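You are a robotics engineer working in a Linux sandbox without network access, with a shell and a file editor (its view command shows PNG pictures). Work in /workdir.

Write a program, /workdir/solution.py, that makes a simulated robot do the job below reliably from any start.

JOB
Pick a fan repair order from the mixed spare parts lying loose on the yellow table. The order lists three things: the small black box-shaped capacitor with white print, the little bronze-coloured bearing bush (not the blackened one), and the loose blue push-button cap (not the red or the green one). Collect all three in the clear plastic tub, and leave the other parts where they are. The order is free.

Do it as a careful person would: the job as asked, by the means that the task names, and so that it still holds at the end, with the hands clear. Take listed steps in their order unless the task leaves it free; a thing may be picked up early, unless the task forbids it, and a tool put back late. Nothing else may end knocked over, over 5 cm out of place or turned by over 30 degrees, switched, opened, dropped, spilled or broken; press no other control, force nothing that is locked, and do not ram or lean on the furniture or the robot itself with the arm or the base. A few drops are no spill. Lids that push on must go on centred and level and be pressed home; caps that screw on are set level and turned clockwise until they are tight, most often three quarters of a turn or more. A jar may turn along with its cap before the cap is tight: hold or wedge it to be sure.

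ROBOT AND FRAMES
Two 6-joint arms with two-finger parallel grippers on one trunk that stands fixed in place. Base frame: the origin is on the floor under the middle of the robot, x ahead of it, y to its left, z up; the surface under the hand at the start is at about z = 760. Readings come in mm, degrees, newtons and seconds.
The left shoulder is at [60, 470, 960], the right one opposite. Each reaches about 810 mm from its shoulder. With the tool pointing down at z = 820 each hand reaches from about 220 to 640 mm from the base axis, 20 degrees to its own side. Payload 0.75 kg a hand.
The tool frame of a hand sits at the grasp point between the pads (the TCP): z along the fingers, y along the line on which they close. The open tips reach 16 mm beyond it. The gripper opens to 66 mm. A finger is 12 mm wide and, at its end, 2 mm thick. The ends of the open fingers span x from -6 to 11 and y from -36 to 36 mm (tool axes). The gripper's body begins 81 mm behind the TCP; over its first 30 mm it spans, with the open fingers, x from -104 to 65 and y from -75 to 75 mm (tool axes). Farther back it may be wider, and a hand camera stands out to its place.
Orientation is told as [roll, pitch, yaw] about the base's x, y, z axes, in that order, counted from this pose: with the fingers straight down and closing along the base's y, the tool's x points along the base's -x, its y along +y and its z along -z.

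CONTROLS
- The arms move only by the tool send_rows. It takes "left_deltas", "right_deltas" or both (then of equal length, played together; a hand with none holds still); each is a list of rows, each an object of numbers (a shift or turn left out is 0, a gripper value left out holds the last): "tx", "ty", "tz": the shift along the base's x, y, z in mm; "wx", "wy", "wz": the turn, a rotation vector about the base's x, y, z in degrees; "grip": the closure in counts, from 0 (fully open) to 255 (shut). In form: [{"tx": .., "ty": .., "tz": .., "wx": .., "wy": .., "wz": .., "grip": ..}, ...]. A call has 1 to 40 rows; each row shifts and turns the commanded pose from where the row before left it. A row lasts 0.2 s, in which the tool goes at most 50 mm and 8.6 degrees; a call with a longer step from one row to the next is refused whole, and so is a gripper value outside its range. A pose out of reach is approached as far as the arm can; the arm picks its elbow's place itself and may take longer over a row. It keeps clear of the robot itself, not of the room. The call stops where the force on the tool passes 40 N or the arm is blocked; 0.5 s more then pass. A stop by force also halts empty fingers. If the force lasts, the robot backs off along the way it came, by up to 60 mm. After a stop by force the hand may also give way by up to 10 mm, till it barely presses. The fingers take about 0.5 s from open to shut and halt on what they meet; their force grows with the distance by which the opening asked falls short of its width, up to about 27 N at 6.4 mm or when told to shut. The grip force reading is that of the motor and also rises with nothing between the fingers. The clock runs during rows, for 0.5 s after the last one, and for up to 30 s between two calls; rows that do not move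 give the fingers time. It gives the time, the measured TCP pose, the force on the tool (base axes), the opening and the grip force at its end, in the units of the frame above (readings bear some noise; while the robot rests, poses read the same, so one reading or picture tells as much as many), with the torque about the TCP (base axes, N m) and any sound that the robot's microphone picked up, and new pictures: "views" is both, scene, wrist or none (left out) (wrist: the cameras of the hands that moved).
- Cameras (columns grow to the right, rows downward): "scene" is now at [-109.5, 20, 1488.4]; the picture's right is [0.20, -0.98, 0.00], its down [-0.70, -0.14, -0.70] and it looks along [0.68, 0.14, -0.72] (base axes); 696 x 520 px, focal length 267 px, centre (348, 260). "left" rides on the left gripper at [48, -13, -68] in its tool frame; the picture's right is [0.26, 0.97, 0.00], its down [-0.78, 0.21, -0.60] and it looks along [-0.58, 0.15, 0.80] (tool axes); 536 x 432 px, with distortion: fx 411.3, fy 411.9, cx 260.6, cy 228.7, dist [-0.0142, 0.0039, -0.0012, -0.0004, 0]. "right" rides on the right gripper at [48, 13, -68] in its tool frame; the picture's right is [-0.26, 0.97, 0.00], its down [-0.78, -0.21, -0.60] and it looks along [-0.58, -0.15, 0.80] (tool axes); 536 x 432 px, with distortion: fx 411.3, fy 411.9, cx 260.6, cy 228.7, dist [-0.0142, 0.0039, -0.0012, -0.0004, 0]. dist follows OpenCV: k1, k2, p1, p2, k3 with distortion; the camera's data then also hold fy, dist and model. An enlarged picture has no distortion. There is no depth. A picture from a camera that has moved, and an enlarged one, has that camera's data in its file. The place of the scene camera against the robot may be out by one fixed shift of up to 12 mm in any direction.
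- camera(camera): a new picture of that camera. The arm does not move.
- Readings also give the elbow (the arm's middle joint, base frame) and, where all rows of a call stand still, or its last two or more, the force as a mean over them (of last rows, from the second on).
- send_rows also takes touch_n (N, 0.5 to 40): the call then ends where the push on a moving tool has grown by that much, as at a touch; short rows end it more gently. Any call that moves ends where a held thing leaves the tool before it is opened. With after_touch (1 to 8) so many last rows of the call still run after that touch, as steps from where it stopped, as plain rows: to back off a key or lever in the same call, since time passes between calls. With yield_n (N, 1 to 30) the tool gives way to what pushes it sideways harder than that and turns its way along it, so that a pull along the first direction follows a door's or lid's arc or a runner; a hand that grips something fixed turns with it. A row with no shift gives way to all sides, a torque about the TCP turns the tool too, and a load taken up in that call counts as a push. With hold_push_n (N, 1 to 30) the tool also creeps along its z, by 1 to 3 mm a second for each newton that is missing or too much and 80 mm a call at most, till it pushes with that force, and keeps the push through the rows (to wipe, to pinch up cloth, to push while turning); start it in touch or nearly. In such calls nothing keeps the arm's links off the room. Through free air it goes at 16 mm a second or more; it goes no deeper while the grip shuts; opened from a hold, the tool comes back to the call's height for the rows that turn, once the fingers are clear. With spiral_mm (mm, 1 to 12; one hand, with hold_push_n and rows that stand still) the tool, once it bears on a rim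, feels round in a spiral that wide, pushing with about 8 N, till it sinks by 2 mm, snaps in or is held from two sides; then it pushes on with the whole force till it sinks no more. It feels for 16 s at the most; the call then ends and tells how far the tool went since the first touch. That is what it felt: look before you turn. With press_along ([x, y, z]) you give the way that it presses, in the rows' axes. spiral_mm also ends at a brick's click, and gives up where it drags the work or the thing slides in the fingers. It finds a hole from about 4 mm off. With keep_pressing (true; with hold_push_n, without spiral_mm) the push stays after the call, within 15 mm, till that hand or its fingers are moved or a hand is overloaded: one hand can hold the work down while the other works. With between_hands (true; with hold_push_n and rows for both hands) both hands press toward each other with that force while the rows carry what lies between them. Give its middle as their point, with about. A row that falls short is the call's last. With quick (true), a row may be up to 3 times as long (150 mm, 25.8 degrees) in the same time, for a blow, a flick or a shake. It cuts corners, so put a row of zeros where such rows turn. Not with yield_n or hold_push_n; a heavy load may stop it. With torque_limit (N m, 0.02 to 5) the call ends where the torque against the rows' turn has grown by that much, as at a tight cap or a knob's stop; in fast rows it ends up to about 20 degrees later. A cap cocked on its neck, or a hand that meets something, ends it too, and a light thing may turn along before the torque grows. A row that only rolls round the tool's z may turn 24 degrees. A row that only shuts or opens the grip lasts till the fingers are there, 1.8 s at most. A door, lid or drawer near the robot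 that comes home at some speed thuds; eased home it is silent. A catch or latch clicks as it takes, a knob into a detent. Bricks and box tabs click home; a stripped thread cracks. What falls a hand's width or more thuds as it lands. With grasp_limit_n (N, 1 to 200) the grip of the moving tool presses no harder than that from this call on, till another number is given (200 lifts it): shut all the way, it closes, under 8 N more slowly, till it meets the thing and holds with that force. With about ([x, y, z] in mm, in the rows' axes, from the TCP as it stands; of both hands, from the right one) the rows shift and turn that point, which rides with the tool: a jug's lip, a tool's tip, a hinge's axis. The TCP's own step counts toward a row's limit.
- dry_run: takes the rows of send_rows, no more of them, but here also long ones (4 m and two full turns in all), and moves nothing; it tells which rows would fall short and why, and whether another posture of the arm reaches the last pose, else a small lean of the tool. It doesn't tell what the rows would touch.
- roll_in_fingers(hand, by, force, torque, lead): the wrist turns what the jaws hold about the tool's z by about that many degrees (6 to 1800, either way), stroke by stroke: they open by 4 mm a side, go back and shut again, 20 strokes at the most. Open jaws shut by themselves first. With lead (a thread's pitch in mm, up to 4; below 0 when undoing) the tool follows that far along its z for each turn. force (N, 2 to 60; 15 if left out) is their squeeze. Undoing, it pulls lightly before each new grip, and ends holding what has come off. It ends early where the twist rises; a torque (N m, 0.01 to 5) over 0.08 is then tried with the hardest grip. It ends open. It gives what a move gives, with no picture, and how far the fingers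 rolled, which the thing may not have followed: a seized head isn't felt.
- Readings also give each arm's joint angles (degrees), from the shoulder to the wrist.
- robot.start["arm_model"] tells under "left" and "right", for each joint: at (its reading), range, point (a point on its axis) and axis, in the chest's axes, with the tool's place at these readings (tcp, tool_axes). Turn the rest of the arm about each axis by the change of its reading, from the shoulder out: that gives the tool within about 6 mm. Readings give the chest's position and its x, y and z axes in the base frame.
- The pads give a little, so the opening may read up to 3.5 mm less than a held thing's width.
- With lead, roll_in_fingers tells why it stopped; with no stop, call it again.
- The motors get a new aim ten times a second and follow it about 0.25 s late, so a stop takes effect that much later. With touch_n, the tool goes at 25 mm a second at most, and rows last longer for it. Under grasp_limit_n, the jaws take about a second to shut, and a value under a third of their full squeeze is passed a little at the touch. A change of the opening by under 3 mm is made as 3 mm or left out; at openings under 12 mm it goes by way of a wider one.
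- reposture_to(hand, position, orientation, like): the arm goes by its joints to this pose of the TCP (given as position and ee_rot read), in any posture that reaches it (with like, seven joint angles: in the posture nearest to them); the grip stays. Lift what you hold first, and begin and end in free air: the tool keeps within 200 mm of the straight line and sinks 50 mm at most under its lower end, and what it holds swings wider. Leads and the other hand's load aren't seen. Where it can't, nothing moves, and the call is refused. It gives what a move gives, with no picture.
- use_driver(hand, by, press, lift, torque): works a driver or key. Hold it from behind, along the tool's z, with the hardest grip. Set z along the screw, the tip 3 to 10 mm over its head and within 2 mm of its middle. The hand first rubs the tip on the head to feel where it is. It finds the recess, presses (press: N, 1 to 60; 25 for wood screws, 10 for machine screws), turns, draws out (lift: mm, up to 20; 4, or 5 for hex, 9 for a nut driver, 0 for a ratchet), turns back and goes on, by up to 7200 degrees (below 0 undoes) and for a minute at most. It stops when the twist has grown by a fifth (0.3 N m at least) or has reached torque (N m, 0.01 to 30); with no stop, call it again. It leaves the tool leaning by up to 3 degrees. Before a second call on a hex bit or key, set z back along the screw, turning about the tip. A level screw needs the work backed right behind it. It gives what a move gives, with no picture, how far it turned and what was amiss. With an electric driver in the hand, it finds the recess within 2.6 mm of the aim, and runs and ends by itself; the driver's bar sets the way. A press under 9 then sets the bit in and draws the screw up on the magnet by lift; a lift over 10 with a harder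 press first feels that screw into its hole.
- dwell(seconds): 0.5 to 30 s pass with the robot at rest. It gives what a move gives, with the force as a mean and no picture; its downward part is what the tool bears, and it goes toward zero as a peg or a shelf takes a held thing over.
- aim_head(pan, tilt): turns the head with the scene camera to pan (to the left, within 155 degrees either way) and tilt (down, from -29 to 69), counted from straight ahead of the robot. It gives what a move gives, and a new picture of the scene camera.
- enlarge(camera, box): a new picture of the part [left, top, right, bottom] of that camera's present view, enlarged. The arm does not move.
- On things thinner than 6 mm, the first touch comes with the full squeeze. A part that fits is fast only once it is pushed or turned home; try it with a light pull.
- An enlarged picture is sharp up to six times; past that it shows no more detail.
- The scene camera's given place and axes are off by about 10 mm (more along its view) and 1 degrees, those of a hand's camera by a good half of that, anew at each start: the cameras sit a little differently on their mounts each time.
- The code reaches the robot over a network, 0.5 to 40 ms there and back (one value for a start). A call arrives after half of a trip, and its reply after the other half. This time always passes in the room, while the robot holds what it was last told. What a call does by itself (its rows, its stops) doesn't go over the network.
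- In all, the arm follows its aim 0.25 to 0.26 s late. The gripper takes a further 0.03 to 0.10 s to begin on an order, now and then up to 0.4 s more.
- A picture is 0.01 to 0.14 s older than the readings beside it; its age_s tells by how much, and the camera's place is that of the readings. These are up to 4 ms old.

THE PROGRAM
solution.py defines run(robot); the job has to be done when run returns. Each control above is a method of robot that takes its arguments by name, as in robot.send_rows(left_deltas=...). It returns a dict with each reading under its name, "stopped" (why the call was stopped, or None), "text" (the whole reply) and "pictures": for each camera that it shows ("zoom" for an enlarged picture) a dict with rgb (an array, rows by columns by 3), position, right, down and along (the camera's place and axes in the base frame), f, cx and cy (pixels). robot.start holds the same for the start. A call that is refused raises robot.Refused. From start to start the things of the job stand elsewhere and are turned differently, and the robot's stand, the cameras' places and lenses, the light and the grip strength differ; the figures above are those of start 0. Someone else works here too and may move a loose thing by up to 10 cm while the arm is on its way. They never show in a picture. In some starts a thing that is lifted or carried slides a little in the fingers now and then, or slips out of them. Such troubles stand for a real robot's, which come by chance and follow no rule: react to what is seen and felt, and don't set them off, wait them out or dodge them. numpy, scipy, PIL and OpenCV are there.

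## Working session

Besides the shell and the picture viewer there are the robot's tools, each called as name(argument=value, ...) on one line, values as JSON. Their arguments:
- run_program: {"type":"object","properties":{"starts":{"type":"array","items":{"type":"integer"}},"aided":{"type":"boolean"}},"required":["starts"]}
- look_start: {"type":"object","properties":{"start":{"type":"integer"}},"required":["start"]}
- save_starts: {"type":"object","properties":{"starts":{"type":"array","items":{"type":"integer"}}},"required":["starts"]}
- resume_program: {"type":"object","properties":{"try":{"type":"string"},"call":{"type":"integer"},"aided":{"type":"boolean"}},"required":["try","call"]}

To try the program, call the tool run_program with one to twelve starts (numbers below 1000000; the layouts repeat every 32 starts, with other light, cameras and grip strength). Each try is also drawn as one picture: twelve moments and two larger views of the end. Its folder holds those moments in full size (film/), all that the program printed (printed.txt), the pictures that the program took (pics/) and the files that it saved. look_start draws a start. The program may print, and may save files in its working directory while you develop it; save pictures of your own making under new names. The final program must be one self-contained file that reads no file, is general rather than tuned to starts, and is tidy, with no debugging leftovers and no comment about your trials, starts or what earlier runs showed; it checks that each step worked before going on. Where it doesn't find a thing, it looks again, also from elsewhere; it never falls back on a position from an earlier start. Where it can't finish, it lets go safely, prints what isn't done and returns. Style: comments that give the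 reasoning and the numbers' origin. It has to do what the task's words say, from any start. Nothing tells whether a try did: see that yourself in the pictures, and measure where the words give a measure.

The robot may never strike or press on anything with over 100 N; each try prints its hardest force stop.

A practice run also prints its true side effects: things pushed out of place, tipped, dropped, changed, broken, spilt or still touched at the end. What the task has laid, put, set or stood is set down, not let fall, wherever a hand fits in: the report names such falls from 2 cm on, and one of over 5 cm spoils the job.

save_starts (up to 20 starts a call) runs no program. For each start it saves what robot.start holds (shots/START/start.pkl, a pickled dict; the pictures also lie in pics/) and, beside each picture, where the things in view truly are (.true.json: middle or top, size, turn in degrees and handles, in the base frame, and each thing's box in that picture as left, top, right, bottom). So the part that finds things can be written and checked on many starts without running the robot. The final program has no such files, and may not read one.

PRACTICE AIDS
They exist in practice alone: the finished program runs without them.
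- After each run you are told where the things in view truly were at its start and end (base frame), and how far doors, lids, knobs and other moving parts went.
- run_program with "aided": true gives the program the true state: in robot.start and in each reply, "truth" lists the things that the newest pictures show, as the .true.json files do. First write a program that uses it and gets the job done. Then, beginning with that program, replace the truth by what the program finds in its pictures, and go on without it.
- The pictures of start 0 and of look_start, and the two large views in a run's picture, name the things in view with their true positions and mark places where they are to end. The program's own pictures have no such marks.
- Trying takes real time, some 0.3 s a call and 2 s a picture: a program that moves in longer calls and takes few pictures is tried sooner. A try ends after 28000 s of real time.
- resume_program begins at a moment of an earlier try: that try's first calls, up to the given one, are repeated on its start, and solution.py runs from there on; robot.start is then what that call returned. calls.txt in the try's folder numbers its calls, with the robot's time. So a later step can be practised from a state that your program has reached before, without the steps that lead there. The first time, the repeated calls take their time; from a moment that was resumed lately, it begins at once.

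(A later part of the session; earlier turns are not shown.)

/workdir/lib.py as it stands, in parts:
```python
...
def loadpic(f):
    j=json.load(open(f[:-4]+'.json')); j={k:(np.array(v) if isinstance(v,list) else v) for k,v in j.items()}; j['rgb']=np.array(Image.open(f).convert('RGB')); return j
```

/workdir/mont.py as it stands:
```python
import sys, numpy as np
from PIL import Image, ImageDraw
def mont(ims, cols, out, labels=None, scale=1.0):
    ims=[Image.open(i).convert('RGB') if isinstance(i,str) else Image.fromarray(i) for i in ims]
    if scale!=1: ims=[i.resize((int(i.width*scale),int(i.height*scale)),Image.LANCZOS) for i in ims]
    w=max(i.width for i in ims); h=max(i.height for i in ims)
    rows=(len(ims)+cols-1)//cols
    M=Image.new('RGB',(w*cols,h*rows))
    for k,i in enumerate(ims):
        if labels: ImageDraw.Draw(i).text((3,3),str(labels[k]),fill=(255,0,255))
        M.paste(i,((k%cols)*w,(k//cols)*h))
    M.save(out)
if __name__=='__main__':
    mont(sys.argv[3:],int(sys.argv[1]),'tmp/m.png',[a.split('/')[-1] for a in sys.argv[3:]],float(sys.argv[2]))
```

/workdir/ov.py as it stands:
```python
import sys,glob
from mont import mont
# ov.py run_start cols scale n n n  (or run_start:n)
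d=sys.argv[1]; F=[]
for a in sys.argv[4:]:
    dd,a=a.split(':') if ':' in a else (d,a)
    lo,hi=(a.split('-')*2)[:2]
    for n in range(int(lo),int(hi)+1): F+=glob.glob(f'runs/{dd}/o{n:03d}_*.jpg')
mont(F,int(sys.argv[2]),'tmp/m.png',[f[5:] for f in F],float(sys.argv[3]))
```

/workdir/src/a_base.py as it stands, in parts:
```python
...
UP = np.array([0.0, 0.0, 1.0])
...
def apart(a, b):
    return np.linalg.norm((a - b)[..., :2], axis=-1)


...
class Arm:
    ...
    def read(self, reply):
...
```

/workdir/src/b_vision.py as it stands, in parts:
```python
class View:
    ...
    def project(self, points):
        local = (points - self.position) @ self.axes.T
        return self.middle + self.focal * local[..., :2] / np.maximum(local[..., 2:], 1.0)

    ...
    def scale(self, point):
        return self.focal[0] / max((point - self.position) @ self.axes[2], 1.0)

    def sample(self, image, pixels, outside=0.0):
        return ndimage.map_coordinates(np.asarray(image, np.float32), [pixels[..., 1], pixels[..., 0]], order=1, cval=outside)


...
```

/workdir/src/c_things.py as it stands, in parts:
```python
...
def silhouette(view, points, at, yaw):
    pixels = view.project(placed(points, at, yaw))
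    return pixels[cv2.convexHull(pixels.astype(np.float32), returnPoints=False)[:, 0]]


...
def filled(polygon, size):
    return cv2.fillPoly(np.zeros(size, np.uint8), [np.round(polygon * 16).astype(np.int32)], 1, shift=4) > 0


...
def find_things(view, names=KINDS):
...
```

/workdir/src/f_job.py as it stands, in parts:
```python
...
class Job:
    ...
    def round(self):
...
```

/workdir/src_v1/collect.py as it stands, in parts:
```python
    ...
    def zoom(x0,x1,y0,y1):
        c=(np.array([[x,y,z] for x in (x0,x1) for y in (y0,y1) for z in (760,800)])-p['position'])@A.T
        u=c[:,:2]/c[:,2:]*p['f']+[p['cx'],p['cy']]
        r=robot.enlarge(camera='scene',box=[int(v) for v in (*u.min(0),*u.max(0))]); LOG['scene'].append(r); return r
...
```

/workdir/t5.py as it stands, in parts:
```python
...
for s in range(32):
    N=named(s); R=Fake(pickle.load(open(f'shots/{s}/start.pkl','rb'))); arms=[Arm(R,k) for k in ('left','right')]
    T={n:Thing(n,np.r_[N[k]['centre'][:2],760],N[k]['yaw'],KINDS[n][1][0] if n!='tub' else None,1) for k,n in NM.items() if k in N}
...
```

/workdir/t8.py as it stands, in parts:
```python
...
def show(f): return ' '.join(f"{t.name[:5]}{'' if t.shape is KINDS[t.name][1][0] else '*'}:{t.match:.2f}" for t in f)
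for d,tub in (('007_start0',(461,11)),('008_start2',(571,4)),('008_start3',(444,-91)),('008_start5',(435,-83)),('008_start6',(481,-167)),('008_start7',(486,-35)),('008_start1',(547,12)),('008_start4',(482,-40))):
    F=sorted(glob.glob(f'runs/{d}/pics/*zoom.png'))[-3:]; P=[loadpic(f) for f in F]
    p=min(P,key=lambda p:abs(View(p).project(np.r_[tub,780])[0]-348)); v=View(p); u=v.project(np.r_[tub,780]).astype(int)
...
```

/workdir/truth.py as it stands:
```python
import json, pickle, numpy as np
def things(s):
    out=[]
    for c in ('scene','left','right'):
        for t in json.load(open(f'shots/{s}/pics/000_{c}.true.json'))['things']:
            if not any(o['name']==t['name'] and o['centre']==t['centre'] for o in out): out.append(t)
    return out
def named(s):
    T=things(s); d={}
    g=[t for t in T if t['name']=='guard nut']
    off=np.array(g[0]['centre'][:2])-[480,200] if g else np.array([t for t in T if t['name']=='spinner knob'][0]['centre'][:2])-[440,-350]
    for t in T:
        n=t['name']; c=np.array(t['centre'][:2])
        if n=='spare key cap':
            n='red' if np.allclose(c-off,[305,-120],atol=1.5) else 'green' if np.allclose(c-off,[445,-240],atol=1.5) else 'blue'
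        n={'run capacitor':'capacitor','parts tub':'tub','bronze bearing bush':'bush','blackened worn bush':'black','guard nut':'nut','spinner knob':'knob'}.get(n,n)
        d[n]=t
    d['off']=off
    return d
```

run_program(starts=[2,9,1,4], aided=true)

```text
start 2: the program ran to its end; ended at 202 s after 236 calls; force stops 0; side effects: none; picture: runs/009_start2/film.png
truly, at the start (base frame, mm): run capacitor middle [437.0, -218.0, 767.0], turned -99.0 degrees; parts tub middle [564.0, -8.0, 780.0], turned 40.0 degrees; bronze bearing bush middle [510.0, 146.0, 765.0], turned -72.0 degrees; spare key cap middle [388.0, 159.0, 769.0], turned 107.0 degrees; spare key cap middle [405.0, -70.0, 769.0], turned -90.0 degrees; blackened worn bush middle [425.0, 230.0, 765.0], turned -90.0 degrees; spare key cap middle [545.0, -190.0, 769.0], turned -90.0 degrees; guard nut middle [580.0, 250.0, 766.0], turned -90.0 degrees; spinner knob middle [540.0, -300.0, 773.0], turned -90.0 degrees; left table drawer middle [540.0, 215.0, 658.0], slid to 0.0 (shut 0.0, open 340.0); right table drawer middle [540.0, -330.0, 658.0], slid to 0.0 (shut 0.0, open 340.0)
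truly, at the end (base frame, mm): run capacitor middle [564.0, -16.0, 771.0], turned -52.0 degrees; parts tub middle [565.0, -7.0, 780.0], turned 40.0 degrees; bronze bearing bush middle [547.0, 6.0, 769.0], turned -85.0 degrees; spare key cap middle [529.0, 25.0, 771.0], turned 42.0 degrees; blackened worn bush middle [425.0, 230.0, 765.0], turned -90.0 degrees; spinner knob middle [540.0, -300.0, 773.0], turned -90.0 degrees; guard nut middle [580.0, 250.0, 766.0], turned -90.0 degrees; spare key cap middle [545.0, -190.0, 769.0], turned -90.0 degrees; right table drawer middle [540.0, -330.0, 658.0], slid to 0.0 (shut 0.0, open 340.0); socket switch middle [695.0, 422.0, 794.0], turned to -12.0 degrees (shut -12.0, open 12.0); left table drawer middle [540.0, 215.0, 658.0], slid to 0.0 (shut 0.0, open 340.0)
truly, parts that move: left table drawer slides from 0 (shut) to 340 (open) mm: 0 at the start, 0 to 0 on the way, 0 at the end; right table drawer slides from 0 (shut) to 340 (open) mm: 0 at the start, 0 to 0 on the way, 0 at the end; socket switch turns from -12 (shut) to 12 (open) degrees: -12 at the start, -12 to -12 on the way, -12 at the end; ring clasp turns from 0 (shut) to 70 (open) degrees: 50 at the start, 50 to 50 on the way, 50 at the end; tilt knob turns from -180 (shut) to 90 (open) degrees: -0 at the start, -0 to -0 on the way, -0 at the end; high speed button slides from 0 (shut) to 7 (open) mm: -0 at the start, -0 to -0 on the way, -0 at the end
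Looking again: the tub is not where it was
Looking again: the blue cap is not where it was
All three parts are in the tub.

start 9: the program ran to its end; ended at 161 s after 187 calls; force stops 0; side effects: none; picture: runs/009_start9/film.png
truly, at the start (base frame, mm): run capacitor middle [523.0, -162.0, 767.0], turned -91.0 degrees; parts tub middle [574.0, 29.0, 780.0], turned -44.0 degrees; bronze bearing bush middle [447.0, -23.0, 765.0], turned -61.0 degrees; spare key cap middle [390.0, -34.0, 769.0], turned 15.0 degrees; blackened worn bush middle [425.0, 180.0, 765.0], turned -90.0 degrees; spare key cap middle [405.0, -120.0, 769.0], turned -90.0 degrees; guard nut middle [580.0, 200.0, 766.0], turned -90.0 degrees; spare key cap middle [545.0, -240.0, 769.0], turned -90.0 degrees; spinner knob middle [540.0, -350.0, 773.0], turned -90.0 degrees; left table drawer middle [540.0, 165.0, 658.0], slid to 0.0 (shut 0.0, open 340.0)
truly, at the end (base frame, mm): run capacitor middle [555.0, 7.0, 771.0], turned -40.0 degrees; parts tub middle [575.0, 28.0, 780.0], turned -44.0 degrees; bronze bearing bush middle [596.0, 42.0, 769.0], turned -41.0 degrees; spare key cap middle [582.0, 60.0, 771.0], turned 38.0 degrees; spinner knob middle [540.0, -350.0, 773.0], turned -90.0 degrees; blackened worn bush middle [425.0, 180.0, 765.0], turned -90.0 degrees; guard nut middle [580.0, 200.0, 766.0], turned -90.0 degrees; right table drawer middle [540.0, -380.0, 658.0], slid to 0.0 (shut 0.0, open 340.0); socket switch middle [695.0, 372.0, 794.0], turned to -12.0 degrees (shut -12.0, open 12.0)
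truly, parts that move: left table drawer slides from 0 (shut) to 340 (open) mm: 0 at the start, 0 to 0 on the way, 0 at the end; socket switch turns from -12 (shut) to 12 (open) degrees: -12 at the start, -12 to -12 on the way, -12 at the end; right table drawer slides from 0 (shut) to 340 (open) mm: 0 at the start, 0 to 0 on the way, 0 at the end; motor shaft turns from 0 (shut) to 360 (open) degrees: 0 at the start, 0 to 0 on the way, 0 at the end; tilt knob turns from -180 (shut) to 90 (open) degrees: -0 at the start, -0 to -0 on the way, -0 at the end; high speed button slides from 0 (shut) to 7 (open) mm: -0 at the start, -0 to -0 on the way, -0 at the end; medium speed button slides from 0 (shut) to 7 (open) mm: -0 at the start, -0 to -0 on the way, -0 at the end; low speed button slides from 0 (shut) to 7 (open) mm: -0 at the start, -0 to -0 on the way, -0 at the end
All three parts are in the tub.

start 1: the program ran to its end; ended at 239 s after 207 calls; force stops 0; side effects: capacitor on the floor; picture: runs/009_start1/film.png
truly, at the start (base frame, mm): run capacitor middle [413.0, -80.0, 767.0], turned -68.0 degrees; parts tub middle [547.0, 12.0, 780.0], turned 5.0 degrees; spare key cap middle [322.0, 9.0, 769.0], turned 125.0 degrees; blackened worn bush middle [375.0, 280.0, 765.0], turned -90.0 degrees; spare key cap middle [355.0, -20.0, 769.0], turned -90.0 degrees; spare key cap middle [495.0, -140.0, 769.0], turned -90.0 degrees; guard nut middle [530.0, 300.0, 766.0], turned -90.0 degrees; spinner knob middle [490.0, -250.0, 773.0], turned -90.0 degrees; left table drawer middle [490.0, 265.0, 658.0], slid to 0.0 (shut 0.0, open 340.0); right table drawer middle [490.0, -280.0, 658.0], slid to 0.0 (shut 0.0, open 340.0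)
truly, at the end (base frame, mm): parts tub middle [547.0, 12.0, 780.0], turned 5.0 degrees; bronze bearing bush middle [322.0, 155.0, 765.0], turned -20.0 degrees; spare key cap middle [322.0, 9.0, 769.0], turned 125.0 degrees; blackened worn bush middle [375.0, 280.0, 765.0], turned -90.0 degrees; spinner knob middle [490.0, -250.0, 773.0], turned -90.0 degrees; guard nut middle [530.0, 300.0, 766.0], turned -90.0 degrees; right table drawer middle [490.0, -280.0, 658.0], slid to 0.0 (shut 0.0, open 340.0); spare key cap middle [355.0, -20.0, 769.0], turned -90.0 degrees; socket switch middle [645.0, 472.0, 794.0], turned to -12.0 degrees (shut -12.0, open 12.0); left table drawer middle [490.0, 265.0, 658.0], slid to 0.0 (shut 0.0, open 340.0)
truly, parts that move: left table drawer slides from 0 (shut) to 340 (open) mm: 0 at the start, 0 to 0 on the way, 0 at the end; right table drawer slides from 0 (shut) to 340 (open) mm: 0 at the start, 0 to 0 on the way, 0 at the end; socket switch turns from -12 (shut) to 12 (open) degrees: -12 at the start, -12 to -12 on the way, -12 at the end; ring clasp turns from 0 (shut) to 70 (open) degrees: 50 at the start, 50 to 50 on the way, 50 at the end
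Looking again: the capacitor is not where it was
Looking again: the capacitor is not where it was
Looking again: the capacitor is not where it was
Looking again: the capacitor is not where it was
Looking again: the capacitor is not where it was
Looking again: the capacitor is not where it was
Looking again: the capacitor is not where it was
Looking again: the capacitor is not where it was
Looking again: the capacitor is not where it was
Looking again: the capacitor is not where it was
Looking again: the capacitor is not where it was
Looking again: the capacitor is not where it was
Looking again: the capacitor is not where it was
Looking again: the capacitor is not where it was
Looking again: the capacitor is not where it was
Not done: ['capacitor', 'bronze bush', 'blue cap']

start 4: the program ran to its end; ended at 193 s after 226 calls; force stops 0; side effects: none; picture: runs/009_start4/film.png
truly, at the start (base frame, mm): run capacitor middle [263.0, -404.0, 767.0], turned -152.0 degrees; parts tub middle [482.0, -40.0, 780.0], turned -11.0 degrees; bronze bearing bush middle [287.0, 81.0, 765.0], turned 64.0 degrees; spare key cap middle [358.0, 31.0, 769.0], turned -53.0 degrees; blackened worn bush middle [325.0, 80.0, 765.0], turned -90.0 degrees; guard nut middle [480.0, 100.0, 766.0], turned -90.0 degrees; spare key cap middle [445.0, -340.0, 769.0], turned -90.0 degrees; spare key cap middle [305.0, -220.0, 769.0], turned -90.0 degrees; spinner knob middle [440.0, -450.0, 773.0], turned -90.0 degrees; left table drawer middle [440.0, 65.0, 658.0], slid to 0.0 (shut 0.0, open 340.0); socket switch middle [595.0, 272.0, 794.0], turned to -12.0 degrees (shut -12.0, open 12.0)
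truly, at the end (base frame, mm): run capacitor middle [487.0, -51.0, 771.0], turned -63.0 degrees; parts tub middle [484.0, -38.0, 780.0], turned -11.0 degrees; bronze bearing bush middle [485.0, -12.0, 769.0], turned 67.0 degrees; spare key cap middle [514.0, 3.0, 773.0], turned -60.0 degrees; spinner knob middle [440.0, -450.0, 773.0], turned -90.0 degrees; spare key cap middle [445.0, -340.0, 769.0], turned -90.0 degrees; spare key cap middle [305.0, -220.0, 769.0], turned -90.0 degrees; socket switch middle [595.0, 272.0, 794.0], turned to -12.0 degrees (shut -12.0, open 12.0); right table drawer middle [440.0, -480.0, 658.0], slid to 0.0 (shut 0.0, open 340.0); blackened worn bush middle [325.0, 80.0, 765.0], turned -90.0 degrees; guard nut middle [480.0, 100.0, 766.0], turned -90.0 degrees
truly, parts that move: left table drawer slides from 0 (shut) to 340 (open) mm: 0 at the start, 0 to 0 on the way, 0 at the end; socket switch turns from -12 (shut) to 12 (open) degrees: -12 at the start, -12 to -12 on the way, -12 at the end; right table drawer slides from 0 (shut) to 340 (open) mm: 0 at the start, 0 to 0 on the way, 0 at the end; tilt knob turns from -180 (shut) to 90 (open) degrees: -0 at the start, -0 to -0 on the way, -0 at the end; high speed button slides from 0 (shut) to 7 (open) mm: -0 at the start, -0 to -0 on the way, -0 at the end; medium speed button slides from 0 (shut) to 7 (open) mm: -0 at the start, -0 to -0 on the way, -0 at the end; low speed button slides from 0 (shut) to 7 (open) mm: -0 at the start, -0 to -0 on the way, -0 at the end; off button slides from 0 (shut) to 7 (open) mm: -0 at the start, -0 to -0 on the way, -0 at the end
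Looking again: the bronze bush is not where it was
All three parts are in the tub.
```

```bash
cd /workdir && cut -c1-260 runs/009_start1/log.txt | sed -n 1,120p
```

```text
  calib left [ 42.  -12.5 -60.8] 0.89
  calib right [ 42.2  15.5 -63.4] 0.89
== make_way
 l jump [330. 400. 990.] -> None [330.8 398.4 983.1] err [ 0.8 -1.6 -6.9] w66.0 sq0.0 F [11.6 -4.4  2.7]
      . [329.5 399.1 982.6] w66.0 F [11.6 -4.   3.3] lead [-0.2 -1.4 -0.1 -0.  -0.1 -0.1]
 l open_to 66 -> None [329.5 399.1 982.6] err  w66.0 sq0.0 F [11.6 -4.   3.3]
 r jump [ 330. -400.  990.] -> None [ 330.6 -398.6  982.8] err [ 0.6  1.4 -7.2] w66.0 sq0.0 F [12.5  5.3  3.7]
      . [ 329.9 -399.9  982.3] w66.0 F [13.4  3.4  2.1] lead [ 0.  -1.6  0.  -0.1 -0.3  0. ]
 r open_to 66 -> None [ 329.9 -399.9  982.3] err  w66.0 sq0.0 F [13.4  3.4  2.1]
== survey
   rec #3 ['bronze  [327.6 176.4] y0 m0.96', 'capacit [414.2 -61.4] y111 m0.95', 'guard n [540.4 325.5] y0 m0.95', 'blue ca [327.5  29.2] y0 m0.94', 'knob [ 493.  -230.8] y0 m0.94', 'red cap [361.1  -0.2] y0 m0.91', 'green c [ 501.3 -120.9] y0 m0.89', 'blacken
== pick capacitor
  plan left c45 at [570.4  43.1 774. ] yaw -40 lean 30 open 44 room 9.6
  plan right c76 at [572.6  11.2 761. ] yaw 68 lean 50 open 44 room 1.2
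  plan left c27 at [415.  -63.6 761. ] yaw -69 lean 25 open 61 room 25.2
  plan right c1 at [414.2 -61.4 761. ] yaw 21 lean 0 open 55 room 26.6
 r go [386.1 -72.  886. ] 20.8 0 -> None [386.6 -71.1 887. ] err [0.5 0.9 1. ] w66.0 sq0.0 F [-12.9 -17.3  -2.1]
 r go [395.9 -68.3 851. ] 20.8 0 -> None [394.4 -66.8 850.4] err [-1.5  1.5 -0.6] w66.0 sq0.0 F [-0.5  0.4  4.9]
  calib right [ 42.2  15.5 -63.4] 0.89
   #4 ['capacit [405.3 -75.7] y110 m0.91']
  plan right c1 at [414.2 -61.4 761. ] yaw 20 lean 0 open 55 room 26.6
      . [395.1 -66.8 848.8] w54.9 F [1.8 3.4 5.5] lead [-0.3 -0.6  0.5 -0.1 -0.4 -0.2]
 r open_to 55.0 -> None [395.1 -66.8 848.8] err  w54.9 sq0.1 F [1.8 3.4 5.5]
 r go [396.9 -78.9 816. ] 20.3 0 -> None [396.1 -77.1 815.8] err [-0.7  1.8 -0.2] w54.9 sq0.1 F [0.9 2.1 5.4]
  calib right [ 42.2  15.2 -63.2] 0.98
   #5 ['capacit [406.3 -76.6] y110 m0.88']
   rec #6 ['bronze  [327.5 176.5] y0 m0.96', 'knob [ 493.3 -230.4] y0 m0.94', 'blue ca [327.5  29.3] y0 m0.94', 'red cap [361.1  -0.1] y0 m0.90', 'capacit [ 221.3 -259.8] y92 m0.84', 'tub [555.  37.] y5 m0.62']
 r go [406.3 -76.6 786. ] 20.3 0 -> None [405.6 -75.7 785.1] err [-0.7  0.9 -0.9] w54.9 sq0.2 F [-11.5 -13.3   4.3]
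   #7 ['capacit [407.1 -77.8] y110 m0.88']
      . [407.1 -76.9 785.8] w54.9 F [-8.3 -8.1 -2.4] lead [-0.3 -1.4 -0.4 -0.   0.1 -0.1]
 r align [407.1 -77.8 761. ] -> None [407.1 -76.9 785.8] err [ 0.1  0.9 24.8] w54.9 sq0.0 F [-8.3 -8.1 -2.4]
      . [407.7 -78.6 782.5] w54.9 F [-10.4 -10.7   3.5] lead [-0.2 -0.4 -0.4 -0.1 -0.4  0.1]
      . [408.  -78.6 779.1] w54.9 F [-10.6  -9.3   5. ] lead [-0.1 -0.5 -0.2 -0.  -0.5  0.1]
      . [408.1 -78.2 776.2] w54.9 F [-6.8 -6.9  3.7] lead [-0.1 -0.3 -0.3 -0.1 -0.2  0.1]
      . [407.3 -79.3 773.1] w54.9 F [-10.  -10.7   4. ] lead [-0.  -0.3 -0.4 -0.  -0.4  0.1]
      . [407.3 -78.9 770.1] w54.9 F [-10.3 -11.2   4.1] lead [ 0.  -0.4 -0.2 -0.1 -0.6  0.1]
      . [407.5 -79.1 766.4] w54.9 F [ -9.9 -10.6   4.4] lead [ 0.1 -0.4 -0.3 -0.1 -0.5  0.1]
      . [407.9 -78.  763.1] w54.9 F [-4.8 -5.6  6.8] lead [ 0.1 -0.4 -0.2 -0.1 -0.3  0.1]
      . [408.  -77.8 763. ] w54.6 F [ -9.  -10.5   8.9] lead [ 0.1 -0.1 -0.1 -0.1 -0.5  0.2]
      . [408.2 -77.8 763.1] w54.6 F [8.8 9.8 4.4] lead [ 0.1 -1.3 -0.2 -0.  -0.4  0.2]
 r lower [407.1 -77.8 747. ] -> True [408.2 -77.8 763.1] err [ 1.1 -0.  16.1] w54.6 sq0.0 F [8.8 9.8 4.4]
   #8 ['capacit [407.3 -77.9] y110 m0.87']
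  STAT touch capacitor z 763.1 lean -1 off [-0.8  0.3] m0.87
      . [408.8 -76.5 763.6] w36.3 F [ -8.3 -10.9   0. ] lead [ 0.1 -1.3 -0.2 -0.1 -0.1  0.2]
  STAT width capacitor 36.3
 r go [408.8 -76.5 819. ] 20.5 -0.3 -> None [409.  -76.8 816.6] err [ 0.2 -0.4 -2.4] w36.3 sq12.7 F [ 1.   1.7 -9. ]
== deliver
  plan left c42 at [561.6  53.6 761. ] yaw -40 lean 20 open 45 room 6.7
  plan right c76 at [573.   14.5 761. ] yaw 68 lean 50 open 45 room 1.4
== put_on_table [ 60.  470.1 960.1] 520
  plan right c5 at [295. -45. 761.] yaw 36 lean 0 open 45 room 38.6
 r go [287.9 -61.4 823. ] 36.1 0 -> None [287.4 -62.4 821.2] err [-0.6 -1.  -1.8] w36.3 sq13.2 F [10.8 17.  -4.9]
      . [287.5 -61.  820. ] w36.3 F [5.4 8.7 1.5] lead [ 0.1 -1.2 -0.2 -0.1  0.1 -0. ]
 r align [287.9 -61.4 761. ] -> None [287.5 -61.  820. ] err [-0.4  0.4 59. ] w36.3 sq12.5 F [5.4 8.7 1.5]
      . [287.6 -61.2 817.7] w36.3 F [-0.4 -3.2  4.8] lead [ 0.1 -0.2 -0.3  0.  -0.1 -0.1]
      . [287.7 -60.9 815.4] w36.3 F [-1.6 -4.2  5. ] lead [ 0.  -0.2 -0.3  0.  -0.2 -0. ]
      . [287.8 -60.4 813.3] w36.3 F [-2.2 -2.4  5. ] lead [-0.  -0.1 -0.4  0.1 -0.  -0.1]
      . [287.8 -60.9 810.2] w36.3 F [-2.5 -3.9  3.9] lead [-0.  -0.2 -0.4  0.1 -0.2 -0. ]
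      . [287.6 -60.3 807.7] w36.3 F [-3.4 -6.6  4.7] lead [-0.1 -0.2 -0.3  0.1 -0.1 -0.1]
      . [287.7 -61.2 804.6] w36.3 F [-3.9 -5.3  4. ] lead [-0.  -0.2 -0.4 -0.  -0.2  0.1]
      . [287.5 -61.  802.1] w36.3 F [-2.7 -5.5  4. ] lead [-0.1 -0.2 -0.4 -0.1 -0.3  0.1]
      . [288.  -60.3 799.6] w36.3 F [-3.6 -3.5  4.9] lead [-0.1 -0.3 -0.3 -0.  -0.1  0.1]
      . [288.7 -59.8 798. ] w36.3 F [-0.8 -1.4  4.5] lead [-0.1 -0.2 -0.2 -0.1 -0.1  0.2]
      . [287.7 -61.4 793.9] w36.3 F [ -8.  -13.4   2.1] lead [-0.1 -0.3 -0.3 -0.1 -0.1  0.2]
      . [287.2 -62.4 790.6] w36.3 F [ -7.5 -13.4   4.3] lead [-0.1 -0.4 -0.3 -0.1 -0.6  0.2]
      . [287.5 -62.2 788.2] w36.3 F [-3.6 -7.1  4.3] lead [-0.1 -0.2 -0.4 -0.1 -0.5  0.1]
      . [287.4 -62.2 784.3] w36.3 F [ -8.5 -12.    3.8] lead [-0.1 -0.6 -0.1 -0.1 -0.8  0.2]
      . [288.4 -60.5 781.3] w36.3 F [-3.5 -4.4  5.5] lead [-0.1 -0.3 -0.1 -0.1 -0.3  0.2]
      . [289.1 -59.5 779.6] w36.3 F [0.9 2.2 5.7] lead [-0.1 -0.2 -0.1 -0.1  0.   0.2]
      . [288.3 -60.9 775. ] w36.3 F [-4.6 -7.3  2.8] lead [-0.  -0.5 -0.1 -0.1  0.   0.2]
      . [287.7 -61.7 771.9] w36.3 F [-1.9 -3.4  4.4] lead [-0.1 -0.3 -0.2 -0.1 -0.2  0.2]
      . [288.1 -60.7 771.1] w36.3 F [0.8 1.4 5.5] lead [-0.1 -0.1 -0.1 -0.1 -0.3  0.2]
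      . [288.3 -60.8 768.2] w36.3 F [0.  1.8 5. ] lead [-0.1 -0.1 -0.2 -0.1 -0.1  0.2]
      . [287.8 -61.6 765.5] w36.3 F [-3.  -3.6  5.7] lead [-0.1 -0.1 -0.2 -0.1 -0.3  0.2]
      . [288.4 -60.9 764.1] w36.3 F [-3.1 -2.9  8.5] lead [-0.   0.  -0.3 -0.1 -0.2  0.2]
      . [288.6 -60.1 764. ] w36.3 F [-3.3 -3.9 10.7] lead [-0.   0.3 -0.2 -0.2 -0.4  0.4]
      . [289.6 -59.5 764. ] w36.3 F [4.2 6.6 0.2] lead [-0.  -1.2 -0.2 -0.  -0.1 -0.1]
 r lower [287.9 -61.4 747. ] -> True [289.6 -59.5 764. ] err [ 1.7  1.9 17. ] w36.3 sq12.5 F [4.2 6.6 0.2]
      . [290.1 -59.1 763.9] w45.3 F [ 3.1  5.7 -0.7] lead [-0.  -1.3 -0.1  0.  -0.  -0. ]
 r open_to 45.3 -> None [290.1 -59.1 763.9] err  w45.3 sq0.2 F [ 3.1  5.7 -0.7]
== make_way
 r go [290.1 -59.1 819. ] 36.0 -0.6 -> None [291.  -58.4 816.4] err [ 0.9  0.7 -2.6] w45.3 sq0.0 F [-0.7  0.8 -9.2]
 r go [ 302.7 -160.9  931. ] 36.0 -0.7 -> None [ 302.1 -160.1  929.3] err [-0.6  0.8 -1.7] w45.3 sq0.0 F [ 9.  13.8 -2. ]
 r go [ 330. -400.  990.] 0 0 -> None [ 331.4 -399.7  990.4] err [1.4 0.3 0.4] w45.3 sq0.0 F [ 2.8  2.1 -8.4]
 r jump [ 330. -400.  990.] -> None [ 331.  -400.2  990. ] err [ 1.  -0.2 -0. ] w45.3 sq0.0 F [ 1.5 -1.1  5.1]
      . [ 330.5 -401.1  989.5] w66.0 F [3.9 0.3 2.6] lead [-0.  -0.1 -0.1  0.3  0.1 -0.3]
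 r open_to 66 -> None [ 330.5 -401.1  989.5] err  w66.0 sq0.1 F [3.9 0.3 2.6]
== survey
   rec #11 ['knob [ 493.  -230.9] y0 m0.95', 'guard n [540.4 325.5] y0 m0.95', 'blue ca [327.5  29.2] y0 m0.94', 'bronze  [327.4 176.5] y0 m0.94', 'red cap [361.1  -0.2] y0 m0.91', 'green c [ 501.2 -120.9] y0 m0.90', 'capacit [ 226.8 -322.2] y88 m0.88', 'black
== pick capacitor
  plan left c45 at [570.4  43.1 774. ] yaw -40 lean 30 open 44 room 9.6
  plan right c76 at [572.6  11.2 761. ] yaw 68 lean 50 open 44 room 1.2
  plan None
  plan right c12 at [ 226.8 -322.2  761. ] yaw -2 lean 0 open 55 room 6.9
 r go [ 189.7 -337.3  886. ] -2.4 0 -> None [ 189.3 -337.   886.1] err [-0.4  0.3  0.1] w66.0 sq0.1 F [9.6 7.8 0.4]
 r go [ 200.2 -337.8  851. ] -2.4 0 -> None [ 199.9 -336.6  852.5] err [-0.4  1.2  1.5] w66.0 sq0.0 F [-1.1  0.9  7.8]
   #12 ['capacit [ 489.6 -252.4] y-4 m0.87']
!! TROUBLE pick the capacitor is not where it was
== make_way
 r go [ 238.9 -355.6  931. ] -2.5 0.2 -> None [ 238.6 -354.8  933.1] err [-0.3  0.8  2.1] w66.0 sq0.1 F [ 2.   3.2 -8.9]
 r go [ 330. -400.  990.] 0 0 -> None [ 328.1 -399.2  990.6] err [-1.9  0.8  0.6] w66.0 sq0.0 F [-9.9 -2.2 -5.5]
 r jump [ 330. -400.  990.] -> None [ 329.1 -399.5  988.6] err [-0.9  0.5 -1.4] w66.0 sq0.1 F [-5.8 -0.2  0.4]
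      . [ 329.1 -399.5  988.4] w66.0 F [-5.5 -1.6 -0.8] lead [-0.2  0.1 -0.4  0.1  0.3 -0. ]
 r open_to 66 -> None [ 329.1 -399.5  988.4] err  w66.0 sq0.2 F [-5.5 -1.6 -0.8]
== survey
   rec #15 ['guard n [540.5 325.5] y0 m0.95', 'knob [ 493.  -230.8] y0 m0.95', 'blue ca [327.6  29.2] y0 m0.94', 'bronze  [327.4 176.5] y0 m0.93', 'red cap [361.1  -0.2] y0 m0.91', 'green c [ 501.3 -120.9] y0 m0.89', 'capacit [ 223.3 -259.6] y93 m0.88', 'black
== pick capacitor
  plan left c45 at [570.4  43.1 774. ] yaw -40 lean 30 open 44 room 9.6
  plan right c76 at [572.6  11.2 761. ] yaw 68 lean 50 open 44 room 1.2
  plan None
  plan right c12 at [ 223.3 -259.6  761. ] yaw 3 lean 0 open 47 room 8.0
 r go [ 186.3 -277.7  886. ] 3.2 0 -> None [ 185.1 -277.8  888.3] err [-1.1 -0.1  2.3] w66.0 sq0.0 F [ 0.1 -0.4  7.9]
 r go [ 196.8 -277.1  851. ] 3.2 0 -> None [ 195.3 -276.3  853.4] err [-1.5  0.9  2.4] w66.0 sq0.1 F [-1.6  0.6  7.8]
   #16 ['green c [ 499.3 -140.4] y17 m0.70 ODD', 'capacit [ 470.9 -252.8] y89 m0.63 ODD', 'capacit [ 454.7 -254. ] y20 m0.59']
!! TROUBLE pick the capacitor is not where it was
== make_way
 r go [ 235.7 -313.4  931. ] 3.2 -0.0 -> None [ 235.1 -309.7  932.2] err [-0.7  3.7  1.2] w66.0 sq0.1 F [ 1.5  2.4 -9.4]
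 r go [ 330. -400.  990.] 0 0 -> None [ 329.5 -398.4  991.3] err [-0.5  1.6  1.3] w66.0 sq0.1 F [-10.8  -1.7  -6. ]
 r jump [ 330. -400.  990.] -> None [ 330.1 -399.5  989.9] err [ 0.1  0.5 -0.1] w66.0 sq0.1 F [-1.5  0.4  3.3]
      . [ 330.  -399.5  989.7] w66.0 F [-1.6  0.5  2.6] lead [-0.2  0.  -0.1  0.1  0.1 -0.2]
```

View /workdir/runs/009_start1/film.png

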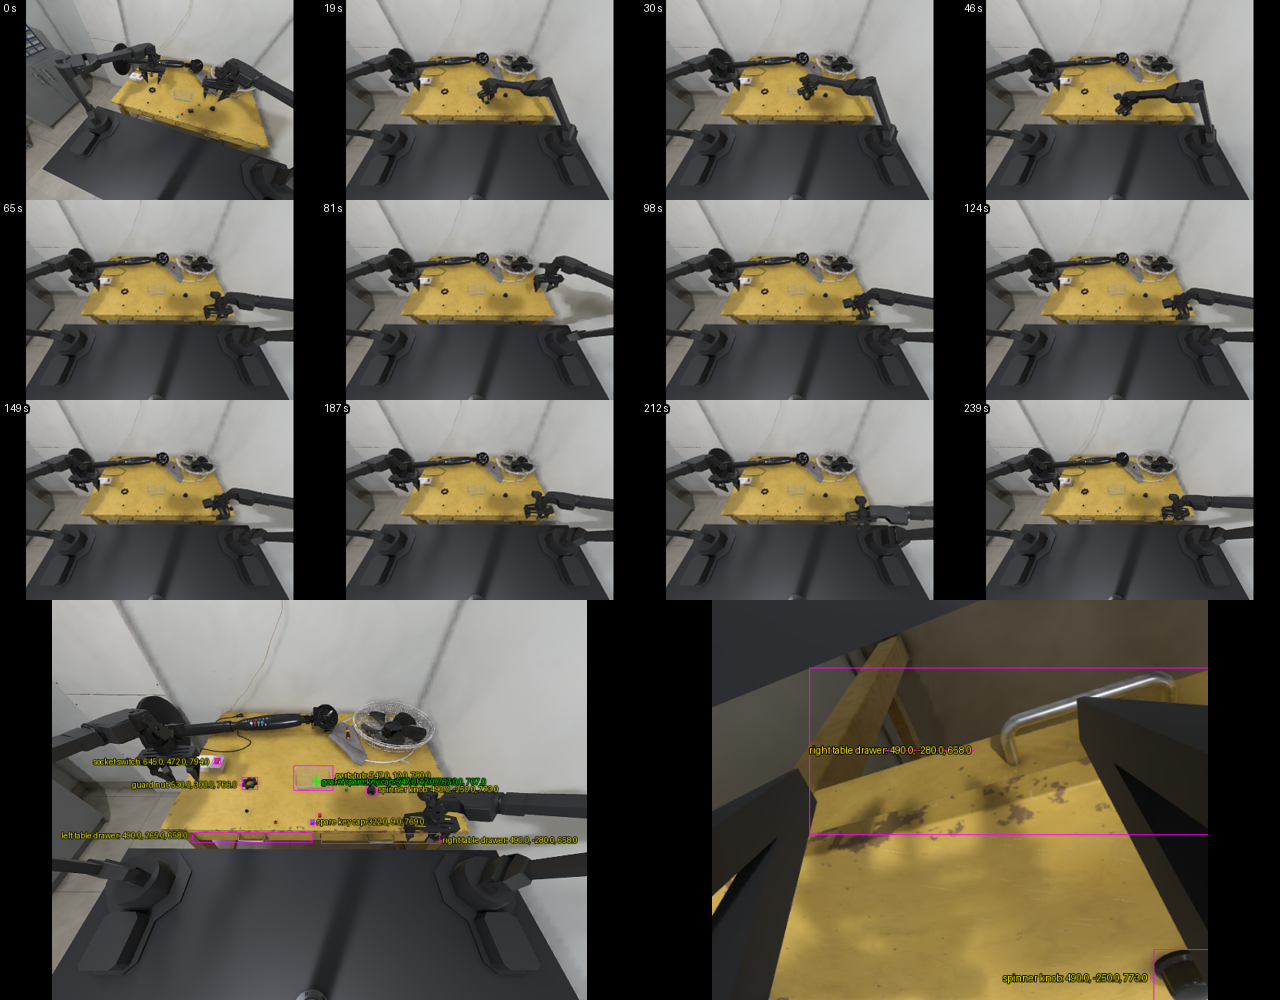

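```bash
cd /workdir && python3 ov.py 009_start1 3 0.8 9-11 009_start2:1-3 && cat > t10.py <<'EOF'
exec(open('lib.py').read())
import matplotlib; matplotlib.use('Agg'); import matplotlib.pyplot as plt
fig,ax=plt.subplots(4,3,figsize=(16,10)); ax=ax.ravel()
D=['007_start0']+[f'008_start{i}' for i in (1,2,3,4,5,6,7,9)]
for a,d in zip(ax,D):
    s=int(d.split('start')[1]); T=json.load(open(f'shots/{s}/pics/000_scene.true.json'))['things']; ex=[t['centre'][0] for t in T if 'drawer' in t['name']]
    V=[View(loadpic(f)) for f in sorted(glob.glob(f'runs/{d}/pics/*zoom.png'))[:3]]
    xs=np.arange(120,460,2); grid=np.mgrid[120:460:2,-500:300:5,761:762][...,0].transpose(1,2,0)
    B=np.nanmedian(np.concatenate([v.sample(v.brightness,v.project(grid),np.nan) for v in V],1),1)
    a.plot(xs,B); a.set_title(d); 
    if ex: a.axvline(ex[0]-200,c='r')
fig.savefig('tmp/p.png',dpi=70)
EOF
python3 t10.py 2>&1 | tail -3
```

```text
    import matplotlib; matplotlib.use('Agg'); import matplotlib.pyplot as plt
    ^^^^^^^^^^^^^^^^^
ModuleNotFoundError: No module named 'matplotlib'
```

View /workdir/tmp/m.png

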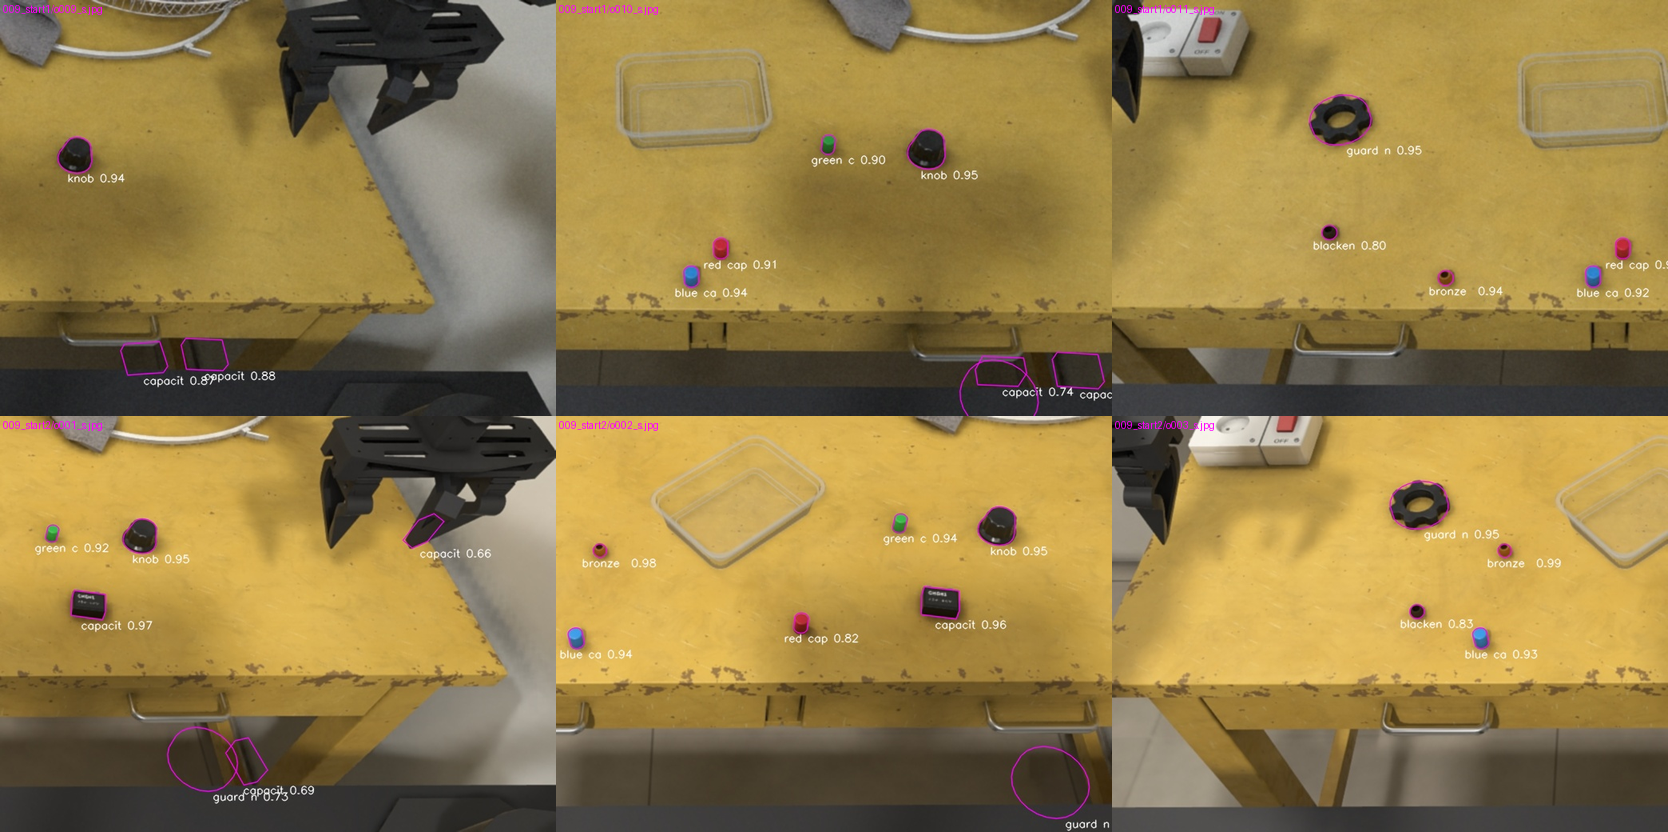

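```bash
cd /workdir && cat > t10.py <<'EOF'
exec(open('lib.py').read())
np.set_printoptions(precision=2)
def prof(V):
    grid=np.mgrid[120:460:2,-500:300:5,761:762][...,0].transpose(1,2,0)
    B=np.concatenate([v.sample(v.brightness,v.project(grid),np.nan) for v in V],1)
    R=np.nanmedian(B[:-4]/B[4:],1); return grid[2:-2,0,0],R
def rep(d,s,V):
    T=json.load(open(f'shots/{s}/pics/000_scene.true.json'))['things']; ex=[t['centre'][0]-200 for t in T if 'drawer' in t['name']]
    x,R=prof(V); mins=[(int(x[i]),round(float(R[i]),2)) for i in range(len(x)-2,0,-1) if R[i]<0.97 and R[i]<=np.nanmin(R[max(i-3,0):i+4])]
    print(d,ex[:1],mins[:4])
import warnings; warnings.simplefilter('ignore')
for d in ['007_start0']+[f'008_start{i}' for i in (1,2,3,4,5,6,7,9)]:
    rep(d,int(d.split('start')[1]),[View(loadpic(f)) for f in sorted(glob.glob(f'runs/{d}/pics/*zoom.png'))[:3]])
for s in range(32): rep(s,s,[View(pickle.load(open(f'shots/{s}/start.pkl','rb'))['pictures']['scene'])])
EOF
python3 t10.py
```

```text
007_start0 [240.0] [(234, 0.66), (220, 0.63)]
008_start1 [290.0] [(292, 0.72), (280, 0.95), (250, 0.52), (214, 0.77)]
008_start2 [340.0] [(346, 0.68), (292, 0.84), (268, 0.82), (214, 0.78)]
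008_start3 [] [(212, 0.75), (190, 0.37)]
008_start4 [240.0] [(234, 0.69), (208, 0.82)]
008_start5 [] [(226, 0.84), (210, 0.33)]
008_start6 [240.0] [(254, 0.64), (244, 0.62), (224, 0.77)]
008_start7 [240.0] [(238, 0.56), (218, 0.64)]
008_start9 [340.0] [(338, 0.75), (290, 0.85), (266, 0.83), (210, 0.77)]
0 [240.0] [(240, 0.72), (220, 0.7)]
1 [290.0] [(288, 0.77), (246, 0.59), (210, 0.76)]
2 [340.0] [(346, 0.74), (296, 0.84), (272, 0.92), (212, 0.74)]
3 [] [(212, 0.77), (190, 0.45)]
4 [240.0] [(240, 0.73), (216, 0.82)]
5 [] [(226, 0.88), (212, 0.46)]
6 [240.0] [(258, 0.66), (246, 0.7), (228, 0.74)]
7 [240.0] [(236, 0.6), (218, 0.7)]
8 [240.0] [(242, 0.63), (228, 0.65), (212, 0.92)]
9 [340.0] [(330, 0.79), (284, 0.84), (262, 0.92), (202, 0.8)]
10 [] [(228, 0.74), (214, 0.41)]
11 [290.0] [(286, 0.76), (238, 0.68), (208, 0.86)]
12 [240.0] [(240, 0.67), (230, 0.66), (214, 0.73)]
13 [290.0] [(254, 0.85), (216, 0.7), (176, 0.79)]
14 [240.0] [(250, 0.71), (240, 0.66)]
15 [] [(232, 0.72), (216, 0.46)]
16 [290.0] [(296, 0.76), (256, 0.54), (216, 0.7)]
17 [240.0] [(242, 0.71), (230, 0.63), (212, 0.76)]
18 [240.0] [(202, 0.67), (186, 0.72)]
19 [] [(280, 0.8), (236, 0.64), (200, 0.74)]
20 [240.0] [(246, 0.75), (232, 0.69)]
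21 [240.0] [(234, 0.71), (224, 0.58), (206, 0.7)]
22 [] [(238, 0.84), (218, 0.42)]
23 [290.0] [(288, 0.79), (248, 0.62), (208, 0.78)]
24 [] [(242, 0.78), (222, 0.5)]
25 [240.0] [(232, 0.68), (210, 0.62)]
26 [240.0] [(246, 0.61), (228, 0.64)]
27 [240.0] [(240, 0.67), (222, 0.67)]
28 [] [(300, 0.8), (260, 0.64), (222, 0.75)]
29 [240.0] [(254, 0.71), (244, 0.64), (230, 0.72)]
30 [] [(346, 0.81), (294, 0.92), (262, 0.88), (220, 0.95)]
31 [240.0] [(250, 0.64), (238, 0.62)]
```

```bash
cd /workdir && cat > t11.py <<'EOF'
exec(open('lib.py').read())
import random
random.seed(1)
F=sorted(glob.glob('runs/00[89]_start*/pics/*zoom.png')+glob.glob('runs/009_start*/pics/*left.png')+glob.glob('runs/009_start*/pics/*right.png')); random.shuffle(F)
out=[]
for f in F[:170]:
    v=View(loadpic(f)); fs=[t for t in find_things(v,['capacitor']) if t.match>0.68]; fs.sort(key=lambda t:-t.match)
    fs=[t for i,t in enumerate(fs) if all(apart(t.at,o.at)>15 for o in fs[:i])]
    for t in fs:
        top=t.shape.points[t.shape.points[:,2]==t.shape.size[2]]*[.8,.8,1]
        m=filled(silhouette(v,top,t.at,t.yaw),v.hidden.shape)
        if m.sum()<20: continue
        p=v.pale[m]; b=v.brightness[m]; sc=np.mean(p>np.percentile(p,25)+0.06)
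        u=v.project(t.at+7*UP); r=int(32*v.scale(t.at)); im=cv2.getRectSubPix(np.uint8(v.rgb),(2*r,2*r),tuple(u.tolist())); im=cv2.resize(im,(96,96))
        cv2.putText(im,f'{t.match:.2f} {sc:.2f}',(1,12),0,.45,(255,255,255),1,cv2.LINE_AA); out.append((sc,im))
out.sort(key=lambda o:o[0]); print(len(out)); out=out[::max(1,len(out)//160+1)]
mont([o[1] for o in out],16,'tmp/m.png')
EOF
python3 t11.py
```

```text
220
```

View /workdir/tmp/m.png

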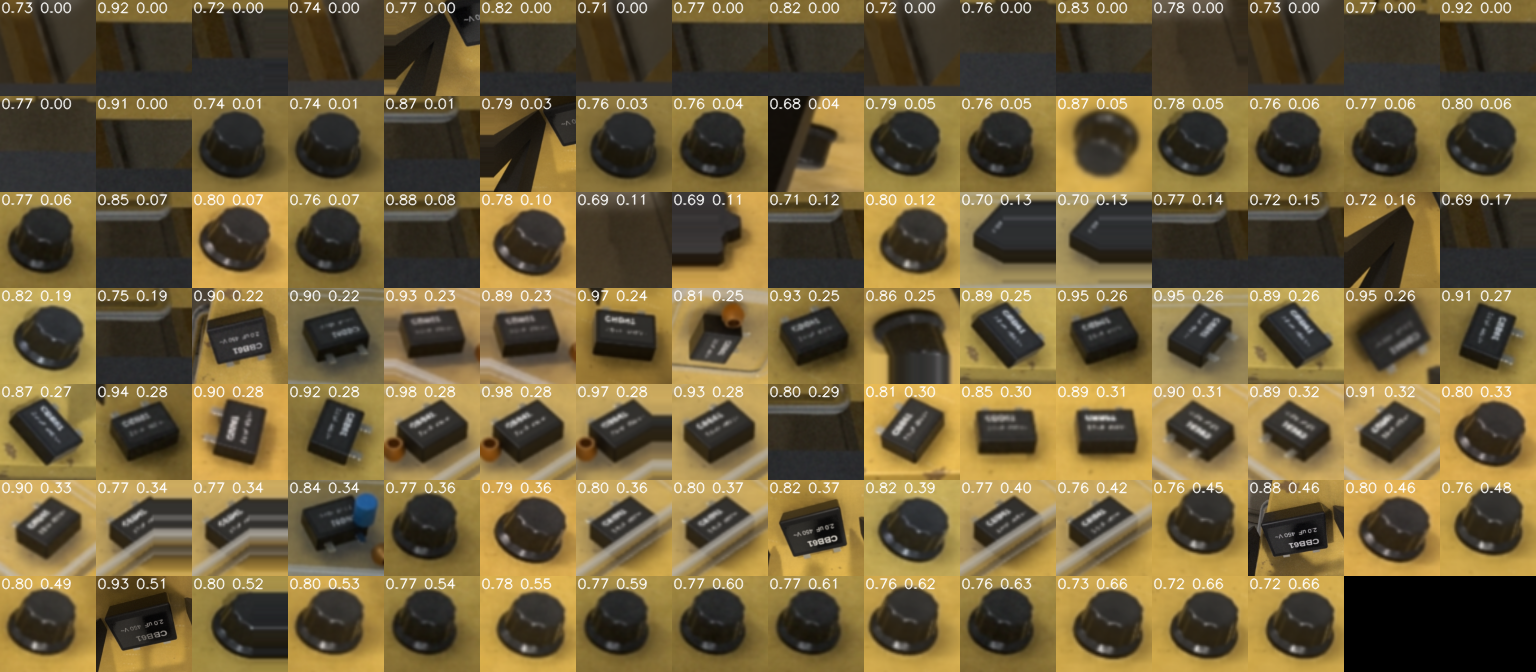

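```bash
cd /workdir && python3 - <<'EOF'
s=open('t11.py').read()
s=s.replace("p=v.pale[m]; b=v.brightness[m]; sc=np.mean(p>np.percentile(p,25)+0.06)","k=int(7*v.scale(t.at))|1; th=cv2.morphologyEx(v.pale,cv2.MORPH_TOPHAT,np.ones((k,k),np.uint8)); sc=np.mean(th[m]>0.07)")
open('t11.py','w').write(s)
EOF
python3 t11.py
```

```text
220
```

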